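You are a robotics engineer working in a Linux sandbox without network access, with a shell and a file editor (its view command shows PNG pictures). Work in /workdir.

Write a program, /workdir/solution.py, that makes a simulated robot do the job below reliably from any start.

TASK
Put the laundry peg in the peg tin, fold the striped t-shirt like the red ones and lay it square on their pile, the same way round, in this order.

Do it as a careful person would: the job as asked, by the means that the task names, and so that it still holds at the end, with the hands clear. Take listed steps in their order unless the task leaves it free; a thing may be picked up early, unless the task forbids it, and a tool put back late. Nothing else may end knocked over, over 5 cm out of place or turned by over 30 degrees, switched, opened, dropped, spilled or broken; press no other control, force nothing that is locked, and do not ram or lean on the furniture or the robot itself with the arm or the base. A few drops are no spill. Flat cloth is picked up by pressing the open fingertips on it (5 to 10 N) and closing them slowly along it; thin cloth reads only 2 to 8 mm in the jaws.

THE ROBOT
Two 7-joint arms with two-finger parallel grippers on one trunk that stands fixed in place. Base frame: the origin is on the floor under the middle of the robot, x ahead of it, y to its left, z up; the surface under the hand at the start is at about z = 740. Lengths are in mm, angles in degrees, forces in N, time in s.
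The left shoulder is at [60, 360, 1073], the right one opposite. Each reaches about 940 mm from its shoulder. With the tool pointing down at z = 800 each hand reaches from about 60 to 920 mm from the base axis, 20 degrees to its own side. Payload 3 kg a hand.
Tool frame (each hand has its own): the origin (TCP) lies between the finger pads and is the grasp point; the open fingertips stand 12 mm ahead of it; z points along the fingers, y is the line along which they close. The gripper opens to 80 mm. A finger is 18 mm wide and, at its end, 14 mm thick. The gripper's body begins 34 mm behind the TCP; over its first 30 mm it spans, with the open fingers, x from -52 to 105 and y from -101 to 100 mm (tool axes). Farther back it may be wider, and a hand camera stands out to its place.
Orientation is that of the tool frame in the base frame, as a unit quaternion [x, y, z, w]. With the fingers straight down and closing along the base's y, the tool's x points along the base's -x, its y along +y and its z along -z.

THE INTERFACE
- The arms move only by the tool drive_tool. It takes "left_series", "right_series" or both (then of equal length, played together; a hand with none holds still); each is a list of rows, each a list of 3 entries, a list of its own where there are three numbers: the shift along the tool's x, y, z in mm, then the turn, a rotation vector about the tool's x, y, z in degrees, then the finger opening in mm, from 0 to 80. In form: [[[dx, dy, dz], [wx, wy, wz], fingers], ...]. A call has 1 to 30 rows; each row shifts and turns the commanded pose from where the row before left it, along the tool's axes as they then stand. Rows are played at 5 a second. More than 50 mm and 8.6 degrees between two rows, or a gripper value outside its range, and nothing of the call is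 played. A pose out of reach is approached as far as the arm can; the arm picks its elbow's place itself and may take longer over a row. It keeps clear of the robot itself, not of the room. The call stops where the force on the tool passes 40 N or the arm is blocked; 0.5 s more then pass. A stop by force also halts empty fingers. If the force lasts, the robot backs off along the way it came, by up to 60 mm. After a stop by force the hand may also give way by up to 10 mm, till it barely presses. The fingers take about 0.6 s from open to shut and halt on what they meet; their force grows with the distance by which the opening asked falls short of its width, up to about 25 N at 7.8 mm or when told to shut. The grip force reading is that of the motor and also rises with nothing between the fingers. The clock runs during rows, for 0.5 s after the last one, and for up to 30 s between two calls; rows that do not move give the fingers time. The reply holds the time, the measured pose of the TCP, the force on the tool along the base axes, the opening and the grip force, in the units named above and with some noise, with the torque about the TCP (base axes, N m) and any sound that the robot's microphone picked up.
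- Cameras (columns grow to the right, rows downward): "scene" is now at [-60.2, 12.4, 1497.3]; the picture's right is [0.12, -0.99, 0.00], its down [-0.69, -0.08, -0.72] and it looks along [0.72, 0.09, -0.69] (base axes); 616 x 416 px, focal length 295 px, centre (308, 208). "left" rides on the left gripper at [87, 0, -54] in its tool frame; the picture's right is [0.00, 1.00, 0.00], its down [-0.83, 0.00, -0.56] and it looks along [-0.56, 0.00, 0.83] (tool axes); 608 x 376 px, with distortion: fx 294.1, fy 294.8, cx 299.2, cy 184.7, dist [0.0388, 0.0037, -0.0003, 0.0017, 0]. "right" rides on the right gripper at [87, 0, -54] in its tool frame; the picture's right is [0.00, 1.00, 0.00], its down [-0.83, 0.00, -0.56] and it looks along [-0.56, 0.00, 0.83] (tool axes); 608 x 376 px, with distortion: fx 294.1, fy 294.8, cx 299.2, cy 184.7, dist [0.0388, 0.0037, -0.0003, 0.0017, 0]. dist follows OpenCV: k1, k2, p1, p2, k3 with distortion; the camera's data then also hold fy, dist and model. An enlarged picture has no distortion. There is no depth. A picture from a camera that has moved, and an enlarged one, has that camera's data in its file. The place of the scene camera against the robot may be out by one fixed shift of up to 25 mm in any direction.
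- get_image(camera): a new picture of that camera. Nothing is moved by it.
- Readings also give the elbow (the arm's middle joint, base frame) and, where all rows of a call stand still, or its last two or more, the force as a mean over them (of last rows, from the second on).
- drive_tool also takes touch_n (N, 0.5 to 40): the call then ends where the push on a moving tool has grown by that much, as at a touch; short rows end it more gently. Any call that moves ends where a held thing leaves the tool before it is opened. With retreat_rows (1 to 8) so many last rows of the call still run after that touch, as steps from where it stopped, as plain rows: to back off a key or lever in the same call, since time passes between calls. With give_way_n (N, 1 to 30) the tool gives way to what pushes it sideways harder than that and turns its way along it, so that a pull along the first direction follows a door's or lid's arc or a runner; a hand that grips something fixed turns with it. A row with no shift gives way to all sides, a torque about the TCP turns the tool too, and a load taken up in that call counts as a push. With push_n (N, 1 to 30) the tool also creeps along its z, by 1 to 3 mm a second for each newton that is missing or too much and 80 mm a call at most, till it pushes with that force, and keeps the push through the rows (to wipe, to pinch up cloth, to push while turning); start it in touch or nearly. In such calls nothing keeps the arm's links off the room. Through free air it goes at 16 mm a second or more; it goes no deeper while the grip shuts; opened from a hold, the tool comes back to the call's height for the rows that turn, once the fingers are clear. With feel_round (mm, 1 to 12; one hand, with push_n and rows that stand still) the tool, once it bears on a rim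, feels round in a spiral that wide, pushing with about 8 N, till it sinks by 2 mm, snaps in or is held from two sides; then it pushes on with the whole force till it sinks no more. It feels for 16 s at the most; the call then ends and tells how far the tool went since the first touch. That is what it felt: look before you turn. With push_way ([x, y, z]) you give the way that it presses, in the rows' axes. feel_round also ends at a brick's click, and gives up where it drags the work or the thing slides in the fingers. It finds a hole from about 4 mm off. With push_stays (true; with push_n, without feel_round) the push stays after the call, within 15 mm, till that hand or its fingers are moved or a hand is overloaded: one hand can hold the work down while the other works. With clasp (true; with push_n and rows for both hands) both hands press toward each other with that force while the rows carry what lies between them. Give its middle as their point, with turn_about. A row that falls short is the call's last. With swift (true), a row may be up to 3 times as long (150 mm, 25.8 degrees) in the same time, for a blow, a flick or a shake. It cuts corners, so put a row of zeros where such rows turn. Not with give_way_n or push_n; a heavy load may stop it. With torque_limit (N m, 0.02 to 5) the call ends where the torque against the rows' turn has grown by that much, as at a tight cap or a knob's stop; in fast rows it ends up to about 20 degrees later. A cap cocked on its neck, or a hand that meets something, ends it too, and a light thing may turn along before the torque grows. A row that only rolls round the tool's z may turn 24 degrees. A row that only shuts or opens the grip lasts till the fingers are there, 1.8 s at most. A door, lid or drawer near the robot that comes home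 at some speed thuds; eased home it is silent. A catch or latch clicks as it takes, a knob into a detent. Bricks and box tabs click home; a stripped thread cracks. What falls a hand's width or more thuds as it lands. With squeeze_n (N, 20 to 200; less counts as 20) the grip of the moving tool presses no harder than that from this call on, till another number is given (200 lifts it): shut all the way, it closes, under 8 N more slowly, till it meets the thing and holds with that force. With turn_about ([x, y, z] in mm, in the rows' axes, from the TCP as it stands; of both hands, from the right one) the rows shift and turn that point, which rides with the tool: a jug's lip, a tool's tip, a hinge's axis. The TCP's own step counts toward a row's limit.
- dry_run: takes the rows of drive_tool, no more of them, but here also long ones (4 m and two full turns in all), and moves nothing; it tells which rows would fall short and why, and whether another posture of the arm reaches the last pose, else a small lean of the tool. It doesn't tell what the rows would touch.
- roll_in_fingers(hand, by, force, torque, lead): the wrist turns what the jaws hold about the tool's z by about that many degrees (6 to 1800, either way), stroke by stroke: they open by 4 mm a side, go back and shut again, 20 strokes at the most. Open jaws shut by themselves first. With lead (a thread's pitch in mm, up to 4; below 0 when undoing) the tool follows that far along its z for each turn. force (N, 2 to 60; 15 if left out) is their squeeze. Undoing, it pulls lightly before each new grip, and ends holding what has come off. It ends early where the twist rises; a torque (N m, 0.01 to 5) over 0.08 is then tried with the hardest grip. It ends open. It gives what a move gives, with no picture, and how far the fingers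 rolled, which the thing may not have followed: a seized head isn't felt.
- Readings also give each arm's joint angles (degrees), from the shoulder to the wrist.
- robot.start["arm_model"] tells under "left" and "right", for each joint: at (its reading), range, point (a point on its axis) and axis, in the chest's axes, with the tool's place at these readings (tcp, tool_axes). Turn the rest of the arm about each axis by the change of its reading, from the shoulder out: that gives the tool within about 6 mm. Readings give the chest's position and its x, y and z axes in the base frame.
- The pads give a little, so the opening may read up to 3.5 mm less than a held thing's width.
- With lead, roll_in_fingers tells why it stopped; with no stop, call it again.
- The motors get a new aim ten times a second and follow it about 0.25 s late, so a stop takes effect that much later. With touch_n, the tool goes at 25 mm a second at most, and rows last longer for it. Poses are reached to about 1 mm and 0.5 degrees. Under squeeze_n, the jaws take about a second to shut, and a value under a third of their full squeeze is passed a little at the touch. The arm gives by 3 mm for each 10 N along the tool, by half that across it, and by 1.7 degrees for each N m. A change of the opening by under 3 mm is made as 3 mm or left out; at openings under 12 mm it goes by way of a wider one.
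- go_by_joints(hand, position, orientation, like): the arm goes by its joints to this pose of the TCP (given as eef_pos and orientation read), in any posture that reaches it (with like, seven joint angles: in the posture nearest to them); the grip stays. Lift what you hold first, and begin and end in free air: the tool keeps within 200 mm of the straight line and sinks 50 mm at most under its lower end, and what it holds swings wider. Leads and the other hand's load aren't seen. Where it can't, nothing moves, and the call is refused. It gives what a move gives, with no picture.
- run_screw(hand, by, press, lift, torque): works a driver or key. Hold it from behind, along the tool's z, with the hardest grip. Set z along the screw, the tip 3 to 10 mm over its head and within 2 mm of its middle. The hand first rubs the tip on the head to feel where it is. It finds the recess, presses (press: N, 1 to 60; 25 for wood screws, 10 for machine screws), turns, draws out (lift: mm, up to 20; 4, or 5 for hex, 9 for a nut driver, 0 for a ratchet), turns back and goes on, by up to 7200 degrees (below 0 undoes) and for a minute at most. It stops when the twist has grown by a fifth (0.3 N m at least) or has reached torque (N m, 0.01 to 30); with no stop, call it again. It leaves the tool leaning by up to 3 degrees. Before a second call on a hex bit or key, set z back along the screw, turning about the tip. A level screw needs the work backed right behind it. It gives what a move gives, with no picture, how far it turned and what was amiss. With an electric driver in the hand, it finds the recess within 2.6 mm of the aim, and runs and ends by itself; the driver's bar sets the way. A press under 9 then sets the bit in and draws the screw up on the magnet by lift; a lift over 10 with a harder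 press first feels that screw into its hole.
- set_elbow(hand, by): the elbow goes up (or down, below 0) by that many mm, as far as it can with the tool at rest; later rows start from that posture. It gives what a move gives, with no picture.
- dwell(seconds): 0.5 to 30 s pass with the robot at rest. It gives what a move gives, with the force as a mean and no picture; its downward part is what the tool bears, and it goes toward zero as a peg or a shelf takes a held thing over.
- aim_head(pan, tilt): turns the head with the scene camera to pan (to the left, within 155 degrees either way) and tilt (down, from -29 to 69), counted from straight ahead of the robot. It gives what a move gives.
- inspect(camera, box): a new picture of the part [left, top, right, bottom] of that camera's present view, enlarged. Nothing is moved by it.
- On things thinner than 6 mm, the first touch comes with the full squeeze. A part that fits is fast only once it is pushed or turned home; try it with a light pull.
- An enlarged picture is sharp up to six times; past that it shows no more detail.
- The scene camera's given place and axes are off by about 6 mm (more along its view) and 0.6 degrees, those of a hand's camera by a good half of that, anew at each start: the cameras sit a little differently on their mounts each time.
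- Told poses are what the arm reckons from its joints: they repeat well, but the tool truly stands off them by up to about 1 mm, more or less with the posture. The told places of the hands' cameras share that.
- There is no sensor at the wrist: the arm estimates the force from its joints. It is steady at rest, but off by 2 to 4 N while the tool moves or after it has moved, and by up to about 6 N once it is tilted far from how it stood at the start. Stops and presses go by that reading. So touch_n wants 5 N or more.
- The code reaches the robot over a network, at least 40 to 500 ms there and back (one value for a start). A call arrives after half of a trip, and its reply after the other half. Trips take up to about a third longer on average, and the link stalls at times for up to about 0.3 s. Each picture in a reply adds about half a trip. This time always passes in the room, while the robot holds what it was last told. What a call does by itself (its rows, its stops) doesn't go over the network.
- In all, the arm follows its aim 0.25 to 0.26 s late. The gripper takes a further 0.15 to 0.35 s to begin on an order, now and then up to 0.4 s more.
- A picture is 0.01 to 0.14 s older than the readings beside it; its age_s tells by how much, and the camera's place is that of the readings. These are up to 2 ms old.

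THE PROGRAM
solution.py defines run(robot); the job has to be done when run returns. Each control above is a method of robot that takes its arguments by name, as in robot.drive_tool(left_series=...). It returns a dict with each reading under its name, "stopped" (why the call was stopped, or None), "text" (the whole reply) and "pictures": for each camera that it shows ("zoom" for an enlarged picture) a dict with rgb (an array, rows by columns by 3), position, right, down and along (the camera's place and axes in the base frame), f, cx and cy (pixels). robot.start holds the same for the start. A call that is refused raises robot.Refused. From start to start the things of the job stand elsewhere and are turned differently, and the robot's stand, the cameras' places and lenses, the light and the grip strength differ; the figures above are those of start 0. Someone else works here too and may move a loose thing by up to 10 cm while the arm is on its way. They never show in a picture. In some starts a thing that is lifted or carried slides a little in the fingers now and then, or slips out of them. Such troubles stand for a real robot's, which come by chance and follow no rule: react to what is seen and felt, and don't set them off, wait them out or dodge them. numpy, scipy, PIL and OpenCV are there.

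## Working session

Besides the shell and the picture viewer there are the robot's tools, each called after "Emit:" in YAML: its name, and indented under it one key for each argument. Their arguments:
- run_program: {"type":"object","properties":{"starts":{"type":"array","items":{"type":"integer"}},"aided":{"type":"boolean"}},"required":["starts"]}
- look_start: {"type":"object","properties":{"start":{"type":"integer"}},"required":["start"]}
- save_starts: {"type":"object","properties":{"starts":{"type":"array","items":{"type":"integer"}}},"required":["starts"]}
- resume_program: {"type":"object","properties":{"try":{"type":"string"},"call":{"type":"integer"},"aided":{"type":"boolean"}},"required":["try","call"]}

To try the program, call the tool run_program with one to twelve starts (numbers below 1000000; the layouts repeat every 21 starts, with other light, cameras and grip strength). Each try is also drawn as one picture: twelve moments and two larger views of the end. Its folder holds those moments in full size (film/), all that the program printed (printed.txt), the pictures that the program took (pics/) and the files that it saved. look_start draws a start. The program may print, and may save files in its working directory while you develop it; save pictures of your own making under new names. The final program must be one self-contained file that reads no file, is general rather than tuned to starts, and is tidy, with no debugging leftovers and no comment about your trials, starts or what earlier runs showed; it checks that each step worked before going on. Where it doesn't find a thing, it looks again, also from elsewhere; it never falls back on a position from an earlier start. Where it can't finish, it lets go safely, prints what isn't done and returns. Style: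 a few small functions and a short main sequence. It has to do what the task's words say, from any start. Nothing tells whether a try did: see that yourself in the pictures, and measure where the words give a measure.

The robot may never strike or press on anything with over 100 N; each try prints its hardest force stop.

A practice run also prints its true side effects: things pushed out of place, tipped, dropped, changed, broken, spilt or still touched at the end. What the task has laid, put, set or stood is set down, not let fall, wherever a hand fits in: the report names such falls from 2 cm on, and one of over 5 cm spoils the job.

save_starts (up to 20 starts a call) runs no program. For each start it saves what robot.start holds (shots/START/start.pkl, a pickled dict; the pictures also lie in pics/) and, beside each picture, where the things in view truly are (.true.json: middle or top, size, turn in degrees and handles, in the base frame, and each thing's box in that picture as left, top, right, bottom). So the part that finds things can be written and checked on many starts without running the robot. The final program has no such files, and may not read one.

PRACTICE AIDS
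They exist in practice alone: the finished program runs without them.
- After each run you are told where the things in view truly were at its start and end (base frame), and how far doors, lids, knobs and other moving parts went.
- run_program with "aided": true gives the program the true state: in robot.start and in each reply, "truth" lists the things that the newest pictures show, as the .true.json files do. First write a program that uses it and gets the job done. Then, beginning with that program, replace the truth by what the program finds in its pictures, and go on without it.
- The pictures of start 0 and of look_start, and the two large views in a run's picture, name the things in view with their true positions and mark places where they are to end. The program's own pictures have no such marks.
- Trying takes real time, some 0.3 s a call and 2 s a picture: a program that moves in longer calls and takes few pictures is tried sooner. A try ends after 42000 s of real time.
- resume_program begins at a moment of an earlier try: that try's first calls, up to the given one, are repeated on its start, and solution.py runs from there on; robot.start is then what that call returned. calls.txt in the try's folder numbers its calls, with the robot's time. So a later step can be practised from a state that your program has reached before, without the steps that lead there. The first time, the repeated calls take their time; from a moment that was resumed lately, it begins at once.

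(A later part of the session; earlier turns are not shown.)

View /workdir/pics/m1.png

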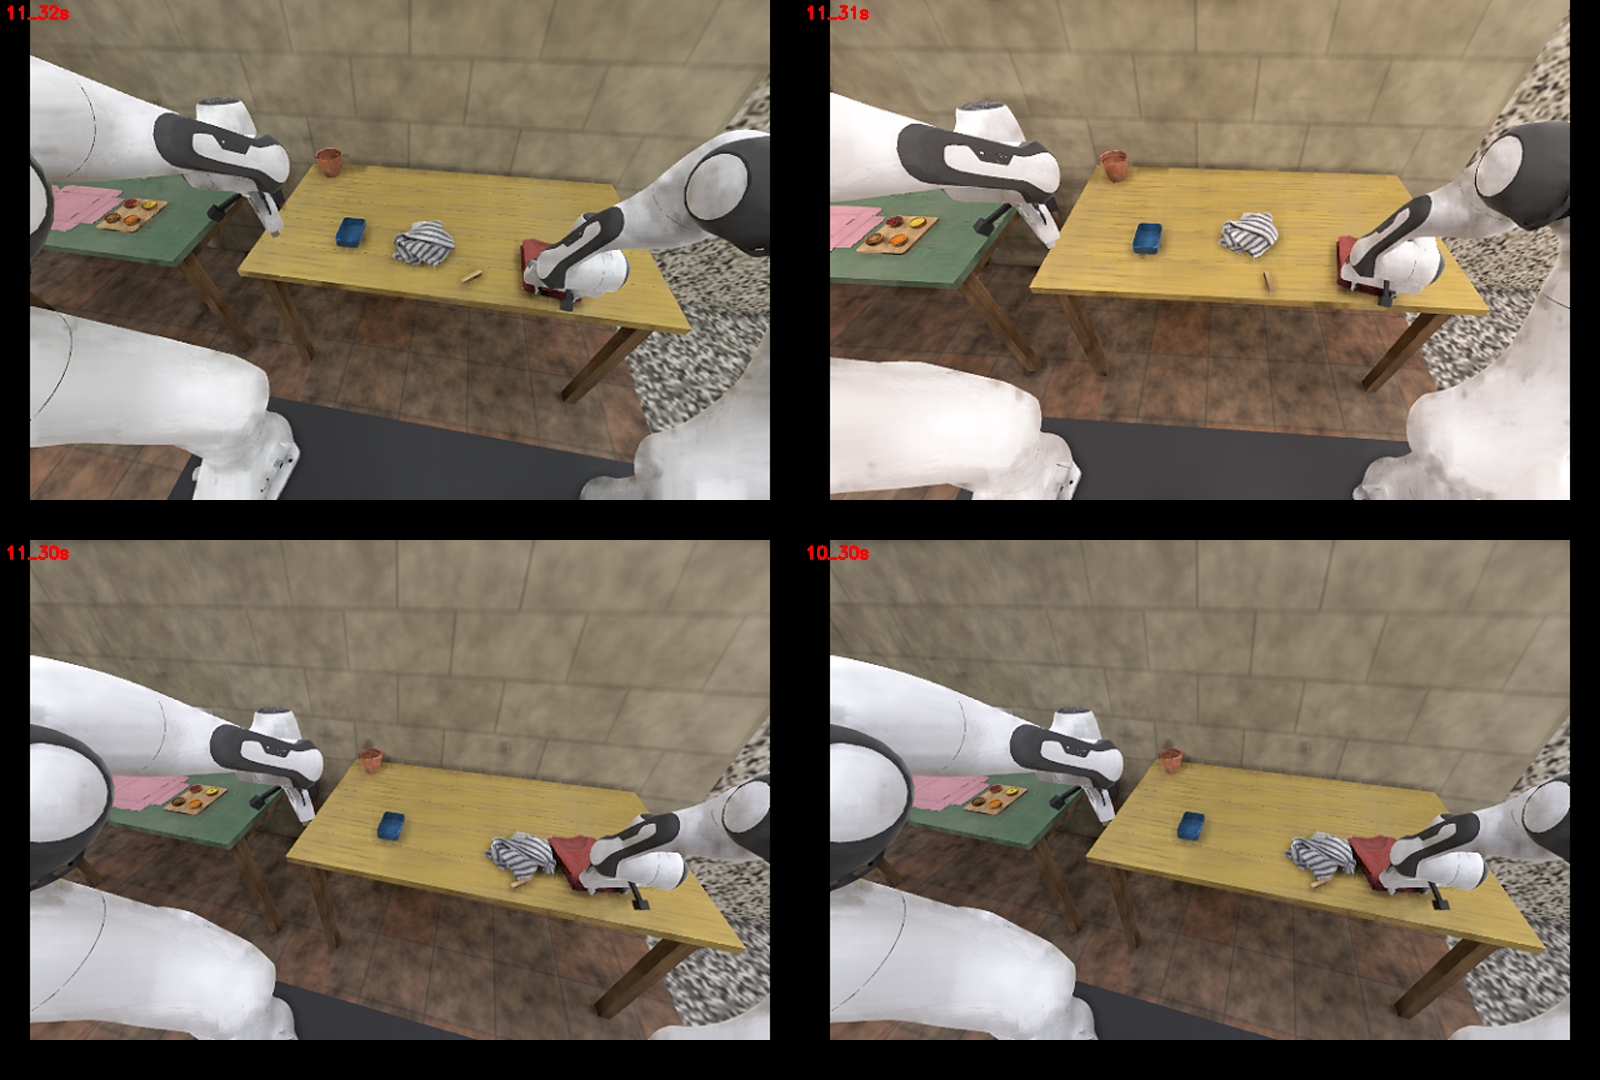

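```bash
cd /workdir; cp -r src src_G; cat dev/fake.py | head -120; for d in runs/019_* runs/020_*; do grep -A8 '> pinch_corner' $d/log.txt | grep -B1 push_n | sed -E 's/ q\[[^]]*\]//g' | cut -c1-100 | paste - - | sed "s|^|$(basename $d) |"; done | cut -c1-220
```

```text
"""Kinematic stand-in with painted pictures: catches plain bugs, checks reach and clearance."""
import pickle,sys,json,os,numpy as np,cv2,inspect
from scipy.spatial.transform import Rotation as Rot
N=int(sys.argv[1])
os.makedirs(f'/tmp/f_start{N}',exist_ok=True); os.chdir(f'/tmp/f_start{N}')
G={'__name__':'s'}; exec(compile(open('/workdir/solution.py').read(),'/workdir/solution.py','exec'),G)
Lie,OUT,way=G['Lie'],G['OUTLINE'],G['way']
def inside(P,poly):
    poly=np.array(poly,float); m=np.zeros(P.shape[:-1],bool)
    for a,b in zip(poly,np.roll(poly,1,0)):
        m^=((a[1]>P[...,1])!=(b[1]>P[...,1]))&(P[...,0]<(b[0]-a[0])*(P[...,1]-a[1])/(b[1]-a[1]+1e-9)+a[0])
    return m
def rect(l,w): return [(-w/2,-l/2),(w/2,-l/2),(w/2,l/2),(-w/2,l/2)]
class Fake:
    class Refused(Exception): pass
    def __init__(s,n):
        s.start=pickle.load(open(f'/workdir/shots/{n}/start.pkl','rb'))
        T=json.load(open(f'/workdir/shots/{n}/pics/000_scene.true.json'))['things']
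        s.st=dict(s.start); s.cams=dict(s.start['pictures']); s.count={}
        g=lambda k,d: np.array(([t['centre'][:2] for t in T if t['name'].startswith(k)] or [d])[0],float)
        s.heap=g('striped',0); s.tin=g('peg tin',(740,150)); s.pile=g('folded',(780,s.tin[1]-730)); s.peg=g('laundry',0); s.edge=s.tin[0]-226
        s.pegheld=None; s.worst={}; s.front=n not in (0,6,13,19)
    def where(s): return [f.function for f in inspect.stack(0)]
    def drive_tool(s,**kw):
        W=[w for w in s.where() if w in G['TRACE_STEPS'].split()]; w=W[0] if W else '-'
        for h in('left','right'):
            rows=kw.get(h+'_series')
            if not rows: continue
            assert len(rows)<=30; n=len(rows)
            p=np.array(s.st[h+'_eef_pos']);R=Rot.from_quat(s.st[h+'_orientation'])
            if 'touch_n' in kw and w=='hang_taut':
                want=510 if s.count.get('hang_taut',0)==0 else 350; yc=s.yc0; p[1]=yc+G['SIDE'][h]*want/2; rows=[]; g=0
            elif w=='hang_taut': s.yc0=(s.st['left_eef_pos'][1]+s.st['right_eef_pos'][1])/2 if h=='left' else s.yc0
            for d,r,g in rows:
                k=3 if kw.get('swift') else 1
                assert np.linalg.norm(d)<=50*k and np.linalg.norm(r)<=8.6*k and 0<=g<=80,(d,r,g)
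                p=p+R.apply(d);R=R*Rot.from_rotvec(r,degrees=True)
                low=min((p+R.apply([x,y,-34]))[2] for x in(-52,105) for y in(-100,100))
                a=s.worst.setdefault(w,[0,9999]); a[0]=max(a[0],G['stretch'](h,G['Aim'](p,R))); a[1]=min(a[1],low)
            if 'push_n' in kw: p[2]=757
            if 'pick_peg' in W and g==0: s.pegheld=h
            if s.pegheld==h: s.peg=p[:2].copy()
            if s.pegheld==h and g>0: s.pegheld=None
            s.st[h+'_eef_pos']=p.round(1).tolist();s.st[h+'_orientation']=R.as_quat().tolist();s.st[h+'_width']=max(g,3);s.st[h+'_grasp_force']=25*(g==0)
        if w=='hang_taut' and 'touch_n' not in kw: s.yc0=(s.st['left_eef_pos'][1]+s.st['right_eef_pos'][1])/2
        s.st['time_s']=round(s.st['time_s']+n*0.2+0.7,1); s.st['pictures']={}
        return dict(s.st)
    def paint(s,c):
        H,Wd=c['rgb'].shape[:2]; u,v=np.meshgrid((np.arange(Wd)-c['cx'])/c['f'],(np.arange(H)-c['cy'])/c['f'])
        d=u[...,None]*c['right']+v[...,None]*c['down']+np.array(c['along']); o=np.array(c['position'])
        at=lambda z:(o+d*((z-o[2])/np.minimum(d[...,2:],-1e-3)))[...,:2]
        im=np.zeros((H,Wd,3),np.uint8); im[:]=(110,75,60); P=at(740)
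        im[(P[...,0]>s.edge)&(P[...,0]<1300)&(P[...,1]<s.tin[1]+290)&(P[...,1]>s.tin[1]-1100)]=(170,148,70)
        im[inside(Lie(s.tin,0).own(at(773)),rect(125,85))]=(30,70,110)
        O=Lie(s.pile,15).own(at(776)); im[inside(O,rect(229,189))]=(150,70,66); im[(np.abs(np.hypot(O[...,0],O[...,1]-110)-55)<5)&(O[...,1]<108)]=(110,50,46)
        if not s.pegheld: im[inside(Lie(s.peg,20).own(at(752)),rect(80,14))]=(200,172,118)
        W=s.where(); w=[x for x in W if x in G['TRACE_STEPS'].split()]; w=w[0] if w else '-'; k=s.count[w]=s.count.get(w,0)+1
        def cloth(Q,poly,heart=False,yoke=325):
            m=inside(Q,poly); im[m]=(170,170,165); im[m&(Q[...,1]%24<9)&(Q[...,1]<yoke)]=(80,84,100)
            if heart: im[np.hypot(Q[...,0]-50,Q[...,1]-280)<13]=(190,80,75)
        L,R=(np.array(s.st[h+'_eef_pos']) for h in('left','right')); yc=s.tin[1]-330; c_=1 if yc>0 else -1; P=at(745)
        flat=lambda x:Lie((s.edge+x,yc-220*c_),90*c_+3)
        sl='left' if c_>0 else 'right'
        def origami(S,span,ends,heart):
            h=G['Hang'].__new__(G['Hang']); h.span=span
            for side in (1,-1):
                Q=h.own(np.array(ends,float),S.reshape(-1,2),side).reshape(S.shape); Q[S[...,1]<0]=9999; cloth(Q,OUT,heart)
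        diag=[(-140,390),(140,20)][::c_]; sideh=[(170,350),(137,18)][::c_]
        if w=='take_far_corner':
            A=L if s.st['left_width']<10 else R; sg=np.sign(A[1]-yc); l=420
            cloth(Lie(A[:2],-90*sg).own(P),[(0,0),(70,l-70),(0,l),(-70,l-70)],yoke=999)
        elif w=='hang_taut':
            X=o+d*((L[0]-o[0])/d[...,:1]); s.Ly=L[1]
            origami(np.stack([L[1]-X[...,1],L[2]-X[...,2]],-1),L[1]-R[1],diag if k==1 else sideh,k>2)
        elif w=='regrip': A=L if s.st['left_width']<10 else R; origami(np.stack([s.Ly-12-P[...,1],A[0]+40-P[...,0]],-1),485,diag,False)
        elif w=='find_laid': cloth(Lie(s.pile-320*way(15),15).own(at(796)),[(-92,205),(20,205),(110,300),(92,435),(-92,435)] if k==1 else [(-92,205),(92,205),(92,435),(-92,435)],True)
        elif w=='find_pile': pass
        elif w in('fold_sides','lay_on_pile','fold_in_half') and 'look_at_pile' not in W:
            g=G['LAID']; Q=Lie(g.origin+[4,3],g.angle+2).own(P); Q[Q[...,0]*g.far<-96]=9999
            if w!='fold_sides': Q[np.abs(Q[...,0])>96]=9999
            if w=='lay_on_pile': Q[(Q[...,1]<205) if c_>0 else (Q[...,1]>225)]=9999
            cloth(Q,OUT,yoke=999)
        elif w=='lay_on_pile': cloth(Lie(s.pile-320*way(15),15).own(at(796)),[(-92,205),(92,205),(92,435),(-92,435)],True)
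        else: Q=Lie(s.heap,40).own(at(760)); cloth(Q,[110*way(a) for a in range(0,360,40)])
        return dict(c,rgb=cv2.GaussianBlur(im,(0,0),0.7))
    def get_image(s,camera):
        c=dict(s.cams[camera])
        if camera!='scene':
            R=Rot.from_quat(s.st[camera+'_orientation']); c['dist']=[0]*5
            c.update(position=s.st[camera+'_eef_pos']+R.apply([87,0,-54]),right=R.apply([0,1,0]),down=R.apply([-.829,0,-.559]),along=R.apply([-.559,0,.829]))
        s.st['time_s']+=0.3
        return dict(pictures={camera:s.paint(c) if camera!='scene' else c})
    def inspect(s,camera,box):
        c=dict(s.cams[camera]); assert box[2]>box[0] and box[3]>box[1]
        return dict(pictures={'zoom':s.paint(c)})
    def __getattr__(s,k): return lambda **kw: dict(s.st)
_fs=G['fold_side']
def fs(arms,lie,*a): G['LAID']=lie; return _fs(arms,lie,*a)
G['fold_side']=fs
F=Fake(N); G['run'](F)
print({k:(round(a),round(b)) for k,(a,b) in F.worst.items() if a>712 or b<752})
019_start21     #27 t42.8 r151 swift L[740,201,772] F[1,1,-1] w35.5 g0 	    #28 t50.0 r384 push_n L[740,200,755] F[0,0,7] w4.1 g5 
019_start22     #52 t72.9 r343 swift R[674,50,773] F[0,1,2] w35.8 g0 	    #53 t76.2 r490 push_n R[674,50,764] F[0,-1,7] w2.8 g44 
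019_start23     #53 t91.5 r396 swift R[688,50,773] F[-1,-1,0] w35.8 g0 	    #54 t94.9 r517 push_n R[689,50,762] F[-1,-3,6] w2.6 g26 
019_start24     #27 t33.3 r122 swift R[660,164,774] F[-1,0,1] w36.0 g0 	    #28 t36.5 r221 push_n R[662,165,762] F[0,-1,6] w1.6 g30 
019_start25     #41 t56.2 r239 swift R[659,148,772] F[0,-1,2] w35.9 g0 	    #42 t59.0 r358 push_n R[658,149,764] F[0,-2,6] w2.4 g26 
019_start28     #41 t51.1 r209 swift R[663,93,773] F[2,0,-2] w36.0 g0 	    #42 t53.7 r292 push_n R[666,91,762] F[2,-1,7] w0.0 g34 
019_start28 --	    #47 t61.9 r461 swift R[667,92,773] F[0,-1,0] w35.6 g0 
019_start28     #48 t64.7 r560 push_n R[668,92,763] F[-1,-1,8] w2.2 g44 	
019_start30     #40 t52.4 r320 swift R[653,20,773] F[-1,0,1] w36.0 g0 	    #41 t59.4 r611 push_n R[654,20,763] F[0,-2,7] w5.0 g4 
019_start31     #27 t46.7 r180 swift R[683,73,773] F[-1,-1,0] w35.9 g0 	    #28 t50.0 r284 push_n R[684,73,763] F[0,-3,7] w1.7 g28 
019_start32     #41 t51.9 r317 swift R[619,89,773] F[0,-1,3] w36.3 g0 	    #42 t55.5 r485 push_n R[618,89,764] F[0,-1,6] w2.7 g19 
019_start32 --	    #63 t100.7 r1799 swift R[673,32,773] F[-1,-1,2] w35.7 g0 
019_start32     #64 t107.6 r2101 push_n R[673,31,763] F[0,-1,7] w7.6 g4 	--
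019_start32     #70 t115.8 r2215 swift R[670,38,773] F[0,-2,0] w36.3 g0 	    #71 t122.8 r2554 push_n R[670,38,762] F[1,-2,7] w8.0 g5 
019_start34     #41 t54.5 r204 swift L[718,151,772] F[0,1,0] w35.6 g0 	    #42 t57.1 r290 push_n L[719,150,757] F[0,1,6] w2.6 g37 
019_start36     #41 t59.6 r211 swift R[661,11,773] F[-1,1,3] w35.7 g0 	    #42 t63.1 r369 push_n R[661,11,762] F[1,0,7] w1.2 g39 
019_start36 --	    #158 t341.9 r7493 swift R[551,208,773] F[0,0,1] w35.7 g0 
019_start36     #159 t344.9 r7541 push_n R[552,208,756] F[0,-4,7] w3.6 g39 	
019_start37     #27 t41.9 r164 swift R[641,128,772] F[0,0,1] w36.2 g0 	    #28 t45.2 r272 push_n R[642,128,762] F[1,-1,7] w1.7 g42 
020_start0   #10 t14.0 r68 swift L[743,191,771] F[-1,1,0] w35.6 g0 	  #11 t21.2 r332 push_n L[744,191,758] F[0,2,7] w3.6 g9 
020_start0 --	  #17 t33.8 r501 swift R[706,101,773] F[0,0,2] w36.0 g0 
020_start0   #18 t36.7 r565 push_n R[706,100,760] F[0,-1,3] w0.0 g19 	
020_start1   #10 t13.3 r74 swift R[670,52,773] F[0,-1,2] w35.8 g0 	  #11 t16.4 r222 push_n R[671,52,763] F[0,-3,6] w2.2 g30 
020_start10   #10 t11.8 r57 swift R[682,76,772] F[1,0,0] w35.9 g0 	  #11 t14.7 r211 push_n R[682,76,761] F[2,-2,6] w0.0 g34 
020_start14   #10 t14.0 r73 swift R[664,128,771] F[-2,-2,0] w36.3 g0 	  #11 t17.4 r242 push_n R[665,127,761] F[-3,-2,7] w2.0 g29 
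020_start15   #10 t12.9 r66 swift R[660,7,772] F[0,-1,1] w36.1 g0 	  #11 t20.0 r348 push_n R[660,7,762] F[-1,0,7] w3.5 g7 
020_start16   #10 t14.0 r67 swift R[647,122,773] F[1,0,0] w35.8 g0 	  #11 t18.0 r266 push_n R[648,122,763] F[3,-1,7] w2.8 g25 
020_start9   #10 t13.6 r64 swift R[654,17,773] F[-2,0,-1] w36.2 g0 	  #11 t18.0 r286 push_n R[656,16,762] F[1,-1,7] w3.1 g28 
```

```bash
cd /workdir; ls; wc -l src/*.py dev/*.py; cat dev/build.sh; cat src/a_head.py
```

```text
__pycache__
dev
pics
runs
shots
solution.py
src
src_A
src_C
src_D
src_E
src_F
src_G
start0
    49 src/a_head.py
   269 src/b_see.py
   180 src/c_move.py
   583 src/d_job.py
   121 dev/base.py
    26 dev/e1.py
    77 dev/e10.py
    19 dev/e2.py
    99 dev/e3.py
    37 dev/e4.py
    16 dev/e5.py
    53 dev/e6.py
    62 dev/e7.py
    51 dev/e8.py
    17 dev/e9.py
   101 dev/fake.py
    19 dev/grips.py
    23 dev/kin.py
    19 dev/lays.py
    13 dev/mont.py
     3 dev/names.py
     8 dev/short.py
    19 dev/story.py
    19 dev/t_fit.py
    20 dev/t_hang.py
    26 dev/t_hang2.py
    16 dev/t_kin.py
    29 dev/t_origami.py
    13 dev/t_pile.py
    25 dev/t_scene.py
    61 dev/wrap.py
    21 dev/x.py
  2094 total
#!/bin/bash
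# usage: build.sh [final | extra.py]
cd /workdir
if [ "$1" = final ]; then cat src/[a-z]_*.py > solution.py; else cat src/[a-z]_*.py dev/names.py $1 dev/wrap.py > solution.py; fi
python3 -m py_compile solution.py
"""Put the peg in the tin, then fold the striped t-shirt and lay it on the pile of red ones.

Lengths are in mm and angles in degrees, in the robot's base frame. Places on the shirt are
given as (u, v): u across from its centre line, v from the hem toward the collar.
"""
from collections import namedtuple

import cv2
import numpy as np
from scipy.spatial.transform import Rotation

TABLE = 740.0                      # height of the table top
TIPS = 12.0                        # the fingertips stand this far ahead of the TCP
SIDE = {'left': 1, 'right': -1}
OTHER = {'left': 'right', 'right': 'left'}
CAMERA = np.array([87.0, 0.0, -54.0])
HALF_OUTLINE = [(0, 0), (160, 0), (158, 252), (203, 246), (247, 325), (147, 385), (45, 424), (0, 412)]
OUTLINE = np.array(HALF_OUTLINE + [(-u, v) for u, v in HALF_OUTLINE[-2:0:-1]], float)
LENGTH, YOKE = 424.0, 320.0        # the shirt is plain from the yoke to the collar
CORNERS = {'hem': np.array([160.0, 0.0]), 'sleeve': np.array([247.0, 325.0])}
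POINTING = {'hem': np.array([0.707, -0.707]), 'sleeve': np.array([0.975, 0.222])}
FOLDED = (229.0, 189.0)            # length and width of a folded shirt
PILE_TOP = TABLE + 42


class Trouble(Exception):
    """A step did not work."""


class Slip(Trouble):
    """A hand that should hold something is empty."""


def unit(v):
    return np.asarray(v, float) / (np.linalg.norm(v) + 1e-9)


def heading(v):
    return np.degrees(np.arctan2(v[1], v[0]))


def way(angle):
    return np.array([np.cos(np.radians(angle)), np.sin(np.radians(angle))])


def wrap(angle, period=360):
    return (angle + period / 2) % period - period / 2
```

```bash
cd /workdir; cat src/b_see.py
```

```text
# ---------------------------------------------------------------- seeing

def project(picture, points):
    d = np.asarray(points, float) - picture['position']
    depth = np.maximum(d @ picture['along'], 1.0)
    x, y = d @ picture['right'] / depth, d @ picture['down'] / depth
    if 'dist' in picture:
        k1, k2, p1, p2, _ = picture['dist']
        r2 = x * x + y * y
        gain = 1 + k1 * r2 + k2 * r2 * r2
        x, y = (x * gain + 2 * p1 * x * y + p2 * (r2 + 2 * x * x),
                y * gain + p1 * (r2 + 2 * y * y) + 2 * p2 * x * y)
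    return picture['cx'] + picture['f'] * x, picture['cy'] + picture.get('fy', picture['f']) * y


def disc(size):
    return cv2.getStructuringElement(cv2.MORPH_ELLIPSE, (size, size))


def morph(mask, how, size):
    return cv2.morphologyEx(mask.astype(np.uint8), how, disc(size)) > 0


def blur(image, sigma):
    return cv2.GaussianBlur(image.astype(np.float32), (0, 0), sigma)


class View:
    """A picture redrawn on a level plane (or on an upright one, with x as the height), and its colours."""

    def __init__(self, picture, low, high, level, res=2.0, upright=False):
        self.low, self.res, self.level, self.eye = np.array(low, float), res, level, np.array(picture['position'])
        self.x, self.y = np.meshgrid(np.arange(low[0], high[0], res), np.arange(low[1], high[1], res), indexing='ij')
        plane = [self.x, self.y, np.full_like(self.x, level)]
        col, row = project(picture, np.stack(plane[::-1] if upright else plane, -1))
        rows, cols = picture['rgb'].shape[:2]
        self.seen = (col > 1) & (col < cols - 2) & (row > 1) & (row < rows - 2)
        if 'dist' in picture:
            self.seen &= (row < 258) | (np.abs(col - 300) < 70)       # the open fingers hide the rest
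        self.rgb = cv2.remap(picture['rgb'], col.astype(np.float32), row.astype(np.float32), cv2.INTER_LINEAR)
        bright = np.log(blur(self.rgb, 1.2 / res) + 4)
        red, blue = bright[..., 0] - bright[..., 1], bright[..., 2] - bright[..., 1]
        wood = self.seen & (blue < -0.3) & (red < 0.33)
        if wood.sum() < 200:
            raise Trouble('the table is not in view')
        red, blue = red - np.median(red[wood]), blue - np.median(blue[wood])
        self.light = bright[..., 1]
        self.table = self.seen & (blue < 0.12) & (np.abs(red) < 0.12)
        self.top = self.seen if upright else self.seen & self.hull(morph(self.table, cv2.MORPH_OPEN, self.size(24)))
        self.cloth = self.top & (blue > 0.29) & (red < 0.06) & (red > -0.42)
        self.red = self.top & (blue > 0.2) & (red > 0.3)
        self.blue = self.top & (blue > 0.5) & (red < -0.42)
        self.beige = self.top & (blue > 0.14) & (blue < 0.42) & (red > -0.07) & (red < 0.13)

    def hull(self, mask):
        corners = [cv2.findNonZero(blob.astype(np.uint8)) for blob in self.blobs(mask, 6000)]
        if not corners:
            raise Trouble('the table is not in view')
        return cv2.fillConvexPoly(np.zeros(mask.shape, np.uint8), cv2.convexHull(np.vstack(corners)), 1) > 0

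    def points(self, mask):
        return np.stack([self.x[mask], self.y[mask]], -1)

    def pixels(self, points):
        return (np.asarray(points) - self.low) / self.res

    def at(self, image, points):
        index = np.clip(np.rint(self.pixels(points)).astype(int), 0, np.array(image.shape[:2]) - 1)
        return image[index[..., 0], index[..., 1]]

    def footprint(self, mask, below):
        """What is left of a thick thing's mask without its sides, which reach this far below the view's level."""
        gain = (self.eye[2] - self.level) / (self.eye[2] - self.level + below)
        return mask & self.at(mask, self.eye[:2] + gain * (np.stack([self.x, self.y], -1) - self.eye[:2]))

    def size(self, mm):
        return int(mm / self.res) // 2 * 2 + 1

    def blobs(self, mask, least):
        """The mask's connected parts of at least this area, the largest first, with their holes filled."""
        contours, _ = cv2.findContours(mask.astype(np.uint8), cv2.RETR_EXTERNAL, cv2.CHAIN_APPROX_SIMPLE)
        contours = sorted(contours, key=cv2.contourArea, reverse=True)
        return [cv2.drawContours(np.zeros(mask.shape, np.uint8), [c], -1, 1, -1) > 0
                for c in contours if cv2.contourArea(c) * self.res ** 2 >= least]

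    def shirt(self, allowed=True):
        mask = self.cloth & allowed & ~morph(self.blue, cv2.MORPH_DILATE, self.size(8))
        mask = morph(morph(mask, cv2.MORPH_CLOSE, self.size(6)), cv2.MORPH_OPEN, self.size(10))
        stripes = np.abs(self.stripes(mask)) > 0.5
        found = [b for b in self.blobs(mask, 1500) if (b & stripes).sum() > 0.15 * b.sum()]
        if not found:
            raise Trouble('the striped t-shirt is not in view')
        return found[0]

    def stripes(self, mask):
        """Per pixel a complex number: 0 on plain cloth, else of size 1 at twice the heading across the stripes."""
        inner = morph(mask, cv2.MORPH_ERODE, self.size(10))
        along_x, along_y = np.gradient(blur(self.light, 2 / self.res), self.res)
        twice = inner * (along_x + 1j * along_y) ** 2
        sigma = 9 / self.res
        mean = (blur(twice.real, sigma) + 1j * blur(twice.imag, sigma)) / (blur(inner, sigma) + 0.05)
        return mask * mean / np.maximum(np.abs(mean), 0.0008)


Box = namedtuple('Box', 'centre length width angle')


def box_round(points):
    """The smallest rectangle round the points; angle is the heading of its long side."""
    centre, (a, b), angle = cv2.minAreaRect(points.astype(np.float32))
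    return Box(np.array(centre), max(a, b), min(a, b), wrap(angle if a >= b else angle + 90, 180))


def find_peg(view):
    others = morph(view.cloth & ~view.beige, cv2.MORPH_OPEN, view.size(14)) | view.red | view.blue
    mask = view.beige & ~morph(others, cv2.MORPH_DILATE, view.size(8))
    mask = morph(morph(mask, cv2.MORPH_CLOSE, view.size(7)), cv2.MORPH_OPEN, view.size(7))
    for blob in view.blobs(mask, 400):
        box = box_round(view.points(blob))
        rim = morph(blob, cv2.MORPH_DILATE, view.size(24)) & ~morph(blob, cv2.MORPH_DILATE, view.size(10))
        if 55 < box.length < 115 and box.width < 42 and view.table[rim & view.top].mean() > 0.5:
            return box
    return None


def find_box(view, mask, length, width):
    """The patch of this colour that has about this size."""
    for blob in view.blobs(morph(mask, cv2.MORPH_CLOSE, view.size(8)), 0.5 * length * width):
        box = box_round(view.points(blob))
        if box.length < length + 90 and box.width < width + 90:
            return box
    return None


def find_edge(view):
    """How far ahead the table begins."""
    return float(np.percentile([view.x[column.argmax(), 0] for column in view.top.T if column.any()], 30))


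class Lie:
    """How the flat shirt lies: where its hem's middle is and which way its collar points."""

    def __init__(self, origin, angle):
        self.origin, self.angle = np.array(origin, float), angle
        self.axes = np.array([way(angle - 90), way(angle)])
        self.far = 1.0 if self.axes[0, 0] > 0 else -1.0       # the sign of u on the side away from the robot

    def place(self, own):
        return self.origin + np.asarray(own, float) @ self.axes

    def own(self, points):
        return (np.asarray(points) - self.origin) @ self.axes.T


def along_outline(corners, step=6.0):
    """Points along a chain of corners, and the unit normals there."""
    points, normals = [], []
    for a, b in zip(corners, corners[1:]):
        a, b = np.array(a, float), np.array(b, float)
        for share in np.arange(step / 2, np.linalg.norm(b - a), step):
            points.append(a + share * unit(b - a))
            normals.append(unit([b[1] - a[1], a[0] - b[0]]))
    return np.array(points), np.array(normals)


def rim_of(view, mask):
    """The mask's outline, where it is really seen against something else."""
    hidden = morph(~view.top, cv2.MORPH_DILATE, 5)
    return mask & ~morph(mask, cv2.MORPH_ERODE, 3) & ~hidden


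def distance_to(view, mask):
    return cv2.distanceTransform((~mask).astype(np.uint8), cv2.DIST_L2, 3) * view.res


def corner_lie(points, lie, part):
    """How the shirt lies, judging by its far hem corner or sleeve tip alone; lie is a rough guess."""
    out = POINTING[part] * [lie.far, 1] @ lie.axes
    tip = points[np.argmax(points @ out)]
    inner = points[np.linalg.norm(points - tip, axis=1) < 70].mean(0)
    angle = lie.angle + np.clip(wrap(heading(tip - inner) - heading(out)), -25, 25)
    return Lie(tip + 3 * out - Lie((0, 0), angle).place(CORNERS[part] * [lie.far, 1]), angle)


def fit_far_half(view, mask, lies):
    """How the far half lies as a whole, and how much of its outline is where it then should be."""
    far = lies['hem'].far
    own = np.array([corner * [far, 1] for corner in CORNERS.values()])
    seen = np.array([lies[part].place(corner) for part, corner in zip(CORNERS, own)])
    angle = 90 + heading(seen[1] - seen[0]) - heading(own[1] - own[0])
    lie = Lie(seen.mean(0) - Lie((0, 0), angle).place(own.mean(0)), wrap(angle))
    outline = lie.place(along_outline(HALF_OUTLINE[:-1])[0] * [far, 1])
    return lie, np.mean(view.at(distance_to(view, rim_of(view, mask)), outline) < 14)


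def shows_heart(view, mask):
    return any(blob.sum() * view.res ** 2 < 2500 for blob in view.blobs(view.red & mask, 100))


def farthest_tip(points, direction, inset=40, near=None):
    """A place to pinch just inside the part that reaches farthest in this direction, near a given place if any."""
    reach = points @ unit(direction)
    if near is not None:
        gaps = points - near
        reach -= 0.008 * (gaps @ way(heading(direction) + 90)) ** 2 + 999 * (np.linalg.norm(gaps, axis=1) > 110)
    return points[np.linalg.norm(points - points[np.argmax(reach)], axis=1) < inset].mean(0)


def pattern_at(own):
    """What the shirt has at these (u, v): 0 nothing, 1 stripes, 2 plain cloth."""
    pattern = cv2.fillPoly(np.zeros((400, 400), np.uint8), [np.rint(OUTLINE[:, ::-1] / 5 + 200).astype(np.int32)], 1)
    index = np.clip(np.rint(own / 5 + 200).astype(int), 0, 399)
    return pattern[index[..., 0], index[..., 1]] * (1 + (own[..., 1] > YOKE))


class Hang:
    """The shirt as it hangs taut between the hands, doubled over the line from one grip to the other.

    Places on it are (s, d): s from the left hand toward the right one, d down from that line.
    """

    def __init__(self, view, left, span):
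        mask, self.span = view.shirt(), span
        self.grid = np.stack(np.meshgrid(np.arange(10, span, 14.0), np.arange(40, 450, 14.0)), -1).reshape(-1, 2)
        pixels = left[[2, 1]] - self.grid[:, ::-1]
        self.stripes = view.at(view.stripes(mask), pixels)
        self.filled = view.at(mask, pixels)
        sure = view.at(view.hull(morph(view.table, cv2.MORPH_OPEN, view.size(24))), pixels)
        self.seen = self.filled & (sure | (np.abs(self.stripes) > 0.6))      # plain cloth looks like the wall
        self.front = shows_heart(view, mask)
        rim, normals = along_outline(np.vstack([OUTLINE, OUTLINE[:1]]), 25)
        spots = np.vstack([rim - 12 * normals, (rim - 55 * normals)[::2]])
        pairs = np.array([(a, b) for a in spots[spots[:, 0] > 0] for b in spots])
        nudges = (np.indices((3, 3, 3, 3)).reshape(4, -1).T - 1).reshape(-1, 2, 2)
        for step in (12, 6, 0):
            pairs = pairs[np.abs(np.linalg.norm(pairs[:, 0] - pairs[:, 1], axis=1) - min(0.93 * span, 490)) < 35]
            misfits = self.misfits(pairs)
            pairs = (pairs[np.argsort(misfits)[:5], None] + step * nudges).reshape(-1, 2, 2)
        self.misfit, self.ends = misfits.min(), pairs[0]
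        self.grips = dict(zip(SIDE, self.ends))
        self.depth = self.grid[self.seen, 1].max()

    def own(self, ends, places, side):
        """The (u, v) that hang at these places, on one side of the line."""
        start, run = ends[..., 0, None, :], ends[..., 1, None, :] - ends[..., 0, None, :]
        across = side * run[..., ::-1] * [1, -1] * self.span / (run ** 2).sum(-1, keepdims=True)
        return start + places[:, :1] / self.span * run + places[:, 1:] * across

    def misfits(self, pairs):
        """For each pair of grips, the share of the picture that it doesn't explain."""
        kinds, costs = [], []
        for side in (1, -1):
            kinds.append(pattern_at(self.own(pairs, self.grid, side)))
            run = (pairs[:, 1] - pairs[:, 0]) @ [-side, 1j]
            expected = (kinds[-1] == 1) * (run / np.abs(run))[:, None] ** 2
            costs.append(np.where(self.filled, 0.5 * np.abs(self.stripes - expected), 0.7))
        totals = [np.where(kinds[a] > 0, costs[a], np.where(kinds[b] > 0, costs[b], self.seen)).sum(1)
                  for a, b in ((0, 1), (1, 0))]
        return np.minimum(*totals) / max(self.seen.sum(), 1)

    def place(self, own):
        run = self.ends[1] - self.ends[0]
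        across, along = Lie(self.ends[0], heading(run)).own(own)
        stretch = self.span / np.linalg.norm(run)
        return np.array([along * stretch, abs(across) / stretch])

    def layers(self, places):
        return sum((pattern_at(self.own(self.ends, places, side)) > 0).astype(int) for side in (1, -1))
```

```bash
cd /workdir; cat src/c_move.py
```

```text
# ---------------------------------------------------------------- moving

Aim = namedtuple('Aim', 'place turn opening', defaults=[None])


def shoulder(hand):
    return np.array([60.0, 360.0 * SIDE[hand], 1073.0])


def outward(hand, place):
    return heading(np.asarray(place)[:2] - shoulder(hand)[:2])


def tilt(lean, toward):
    return Rotation.from_rotvec(lean * np.append(way(toward - 90), 0), degrees=True)


def upright(yaw, lean=0.0, toward=0.0):
    """Fingers down and closing across the heading yaw, then leant with their tips toward another heading."""
    return tilt(lean, toward) * Rotation.from_euler('z', yaw, degrees=True) * Rotation.from_quat([0, 1, 0, 0])


def stretch(hand, aim):
    """How far the wrist is from the shoulder; the arm is straight at about 715."""
    fingers = aim.turn.apply([0, 0, 1])
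    d = aim.place - 207 * fingers - shoulder(hand)
    return np.hypot(d @ fingers, np.linalg.norm(d - (d @ fingers) * fingers) - 88)


def first_in_reach(hand, aims, limit):
    aims = list(aims)
    return next((a for a in aims if stretch(hand, a) < limit), None) or min(aims, key=lambda a: stretch(hand, a))


def in_air(hand, place, yaw, opening=None, most=75):
    """The hand at this place, leaning outward no more than the reach asks for."""
    place = np.array(place, float)
    return first_in_reach(hand, (Aim(place, upright(yaw, lean, outward(hand, place)), opening)
                                 for lean in range(0, most + 1, 3)), 690)


def on_table(hand, spot, yaw):
    """The hand with both fingertips level on the table: it turns off the yaw asked if leaning isn't enough."""
    place, out = np.append(spot, TABLE + TIPS), outward(hand, spot)
    yaws = [out + np.clip(wrap(yaw - out), -limit, limit) for limit in range(180, -1, -10)]
    return first_in_reach(hand, (Aim(place, upright(yaw, lean, yaw + np.clip(wrap(out - yaw), -10, 10)))
                                 for yaw in yaws for lean in range(0, 21, 2)), 704)


def side_by_side(far, places):
    """Both hands close together, leaning away from each other; the far one has its camera toward the other."""
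    near = OTHER[far]
    axis = heading(places[far] - places[near])
    duck = np.clip((places[near][2] - 830) / 5, 0, 15)          # the near wrist has to pass under the far arm
    leans = {far: [(apart, 0) for apart in range(-20, 0, 2)] + [(0, lean) for lean in range(0, 76, 2)],
             near: [(20, lean) for lean in np.arange(duck, 76, 2)]}
    return {hand: first_in_reach(hand, (Aim(places[hand], tilt(lean, outward(hand, places[hand])) * upright(yaw, apart, yaw))
                                        for apart, lean in leans[hand]), 702)
            for hand, yaw in ((far, axis), (near, axis + 30 * SIDE[far]))}


def farthest_x(hand, y, radius):
    return shoulder(hand)[0] + np.sqrt(radius ** 2 - (y - shoulder(hand)[1]) ** 2)


def raised(aim, by, opening=None):
    return Aim(aim.place + [0, 0, by], aim.turn, opening)


def looking_at(hand, spot, height, yaw=0.0):
    """The hand with its camera this high over the table and looking down at the spot."""
    def aim(lean):
        turn = upright(yaw, -lean, yaw)
        ray = turn.apply([-0.40, 0, 0.92])
        return Aim(np.append(spot, TABLE) + ray * height / ray[2] - turn.apply(CAMERA), turn, 80)
    return first_in_reach(hand, map(aim, np.arange(min(15, (height - 170) / 20), -31, -3)), 690)


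RESHUT = True


class Arms:
    def __init__(self, robot):
        self.robot, self.readings = robot, dict(robot.start)
        self.opening = {hand: 80.0 for hand in SIDE}
        self.camera = robot.start['pictures']['scene']

    def call(self, control, **arguments):
        reply = getattr(self.robot, control)(**arguments)
        self.readings.update(reply)
        return reply

    def now(self, hand):
        return Aim(np.array(self.readings[hand + '_eef_pos']), Rotation.from_quat(self.readings[hand + '_orientation']))

    def width(self, hand):
        return self.readings[hand + '_width']

    def squeeze(self, hand):
        return self.readings[hand + '_grasp_force']

    def holds(self, hand):
        return self.opening[hand] == 0 and self.width(hand) > 0.9 and self.squeeze(hand) > 1.2

    def holding(self):
        return [hand for hand in SIDE if self.holds(hand)]

    def move(self, paths, step=47.0, rest=0, **options):
        """Take the hands together through their aims. Returns whether a touch that was asked for ended it."""
        paths = {hand: [path] if isinstance(path, Aim) else path for hand, path in paths.items()}
        at, rows = {hand: self.now(hand) for hand in paths}, {hand: [] for hand in paths}
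        swing = 17.0 if step > 50 else 8.4
        for leg in range(max(map(len, paths.values()))):
            to = {hand: path[min(leg, len(path) - 1)] for hand, path in paths.items()}
            shift = {hand: to[hand].place - at[hand].place for hand in paths}
            turn = {hand: (at[hand].turn.inv() * to[hand].turn).as_rotvec(degrees=True) for hand in paths}
            count = int(max(max(np.linalg.norm(shift[h]) / step, np.linalg.norm(turn[h]) / swing) for h in paths)) + 1
            for hand in paths:
                if to[hand].opening is not None:
                    self.opening[hand] = float(to[hand].opening)
                for row in range(count):
                    axes = at[hand].turn * Rotation.from_rotvec(turn[hand] * row / count, degrees=True)
                    rows[hand].append([axes.inv().apply(shift[hand] / count).tolist(),
                                       (turn[hand] / count).tolist(), self.opening[hand]])
            at = to
        for hand in paths:
            rows[hand] += [[[0, 0, 0], [0, 0, 0], self.opening[hand]]] * rest
        if step > 50:
            options['swift'] = True
        for first in range(0, len(rows[next(iter(rows))]), 30):
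            stopped = self.call('drive_tool', **{h + '_series': r[first:first + 30] for h, r in rows.items()},
                                **options)['stopped']
            if stopped and 'touch_n' in options and 'asked' in stopped:
                return True
            if stopped:
                raise (Slip if 'held thing left' in stopped else Trouble)(stopped)
        return False

    def travel(self, paths):
        """A brisk move through free air."""
        self.move(paths, step=95.0, rest=1)

    def carry(self, paths, **options):
        """A move that checks that every hand that was shut still holds something afterwards."""
        touched = self.move(paths, **options)
        if any(self.opening[hand] == 0 and not self.holds(hand) for hand in paths):
            raise Slip('it slipped out of the fingers')
        return touched

    def pinch(self, aims, opening, height=10, shifts=None):
        """Press the open fingertips on cloth that is about this high at most, and shut them along it."""
        self.move({hand: [raised(aim, height + z, opening) for z in (65, 65, 25, 0)] for hand, aim in aims.items()}, step=95)
        paths = {hand: [self.now(hand)] * (3 + int(height / 5)) for hand in aims}
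        for hand, path in paths.items():
            path.append(Aim(path[0].place + np.append(shifts[hand] if shifts else (0, 0), 0), path[0].turn, 0))
        self.carry(paths, push_n=7)
        weak = [hand for hand in aims if self.squeeze(hand) < 13]
        if weak and RESHUT:
            self.carry({hand: [raised(self.now(hand), 2, opening) for opening in (12, 12, 0)] for hand in weak}, rest=2)

    def unwind(self, hand, aim):
        """Go there with the elbow up again, if it has drifted to where it gets in the other arm's way."""
        if np.abs(self.readings[hand + '_joint angles'][2:5:2]).max() > 25:
            try:
                self.call('go_by_joints', hand=hand, position=aim.place.tolist(), orientation=aim.turn.as_quat().tolist(),
                          like=[-26, -35, 0, 150, 0, 60, -26])
            except self.robot.Refused:
                pass

    def picture(self, camera):
        return self.call('get_image', camera=camera)['pictures'][camera]

    def scene(self, corners):
        """The scene camera's enlarged picture of the room between these points."""
        col, row = project(self.camera, corners)
        rows, cols = self.camera['rgb'].shape[:2]
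        box = np.clip([col.min(), row.min(), col.max(), row.max()], 0, [cols, rows] * 2)
        return self.call('inspect', camera='scene', box=box.astype(int).tolist())['pictures']['zoom']
```

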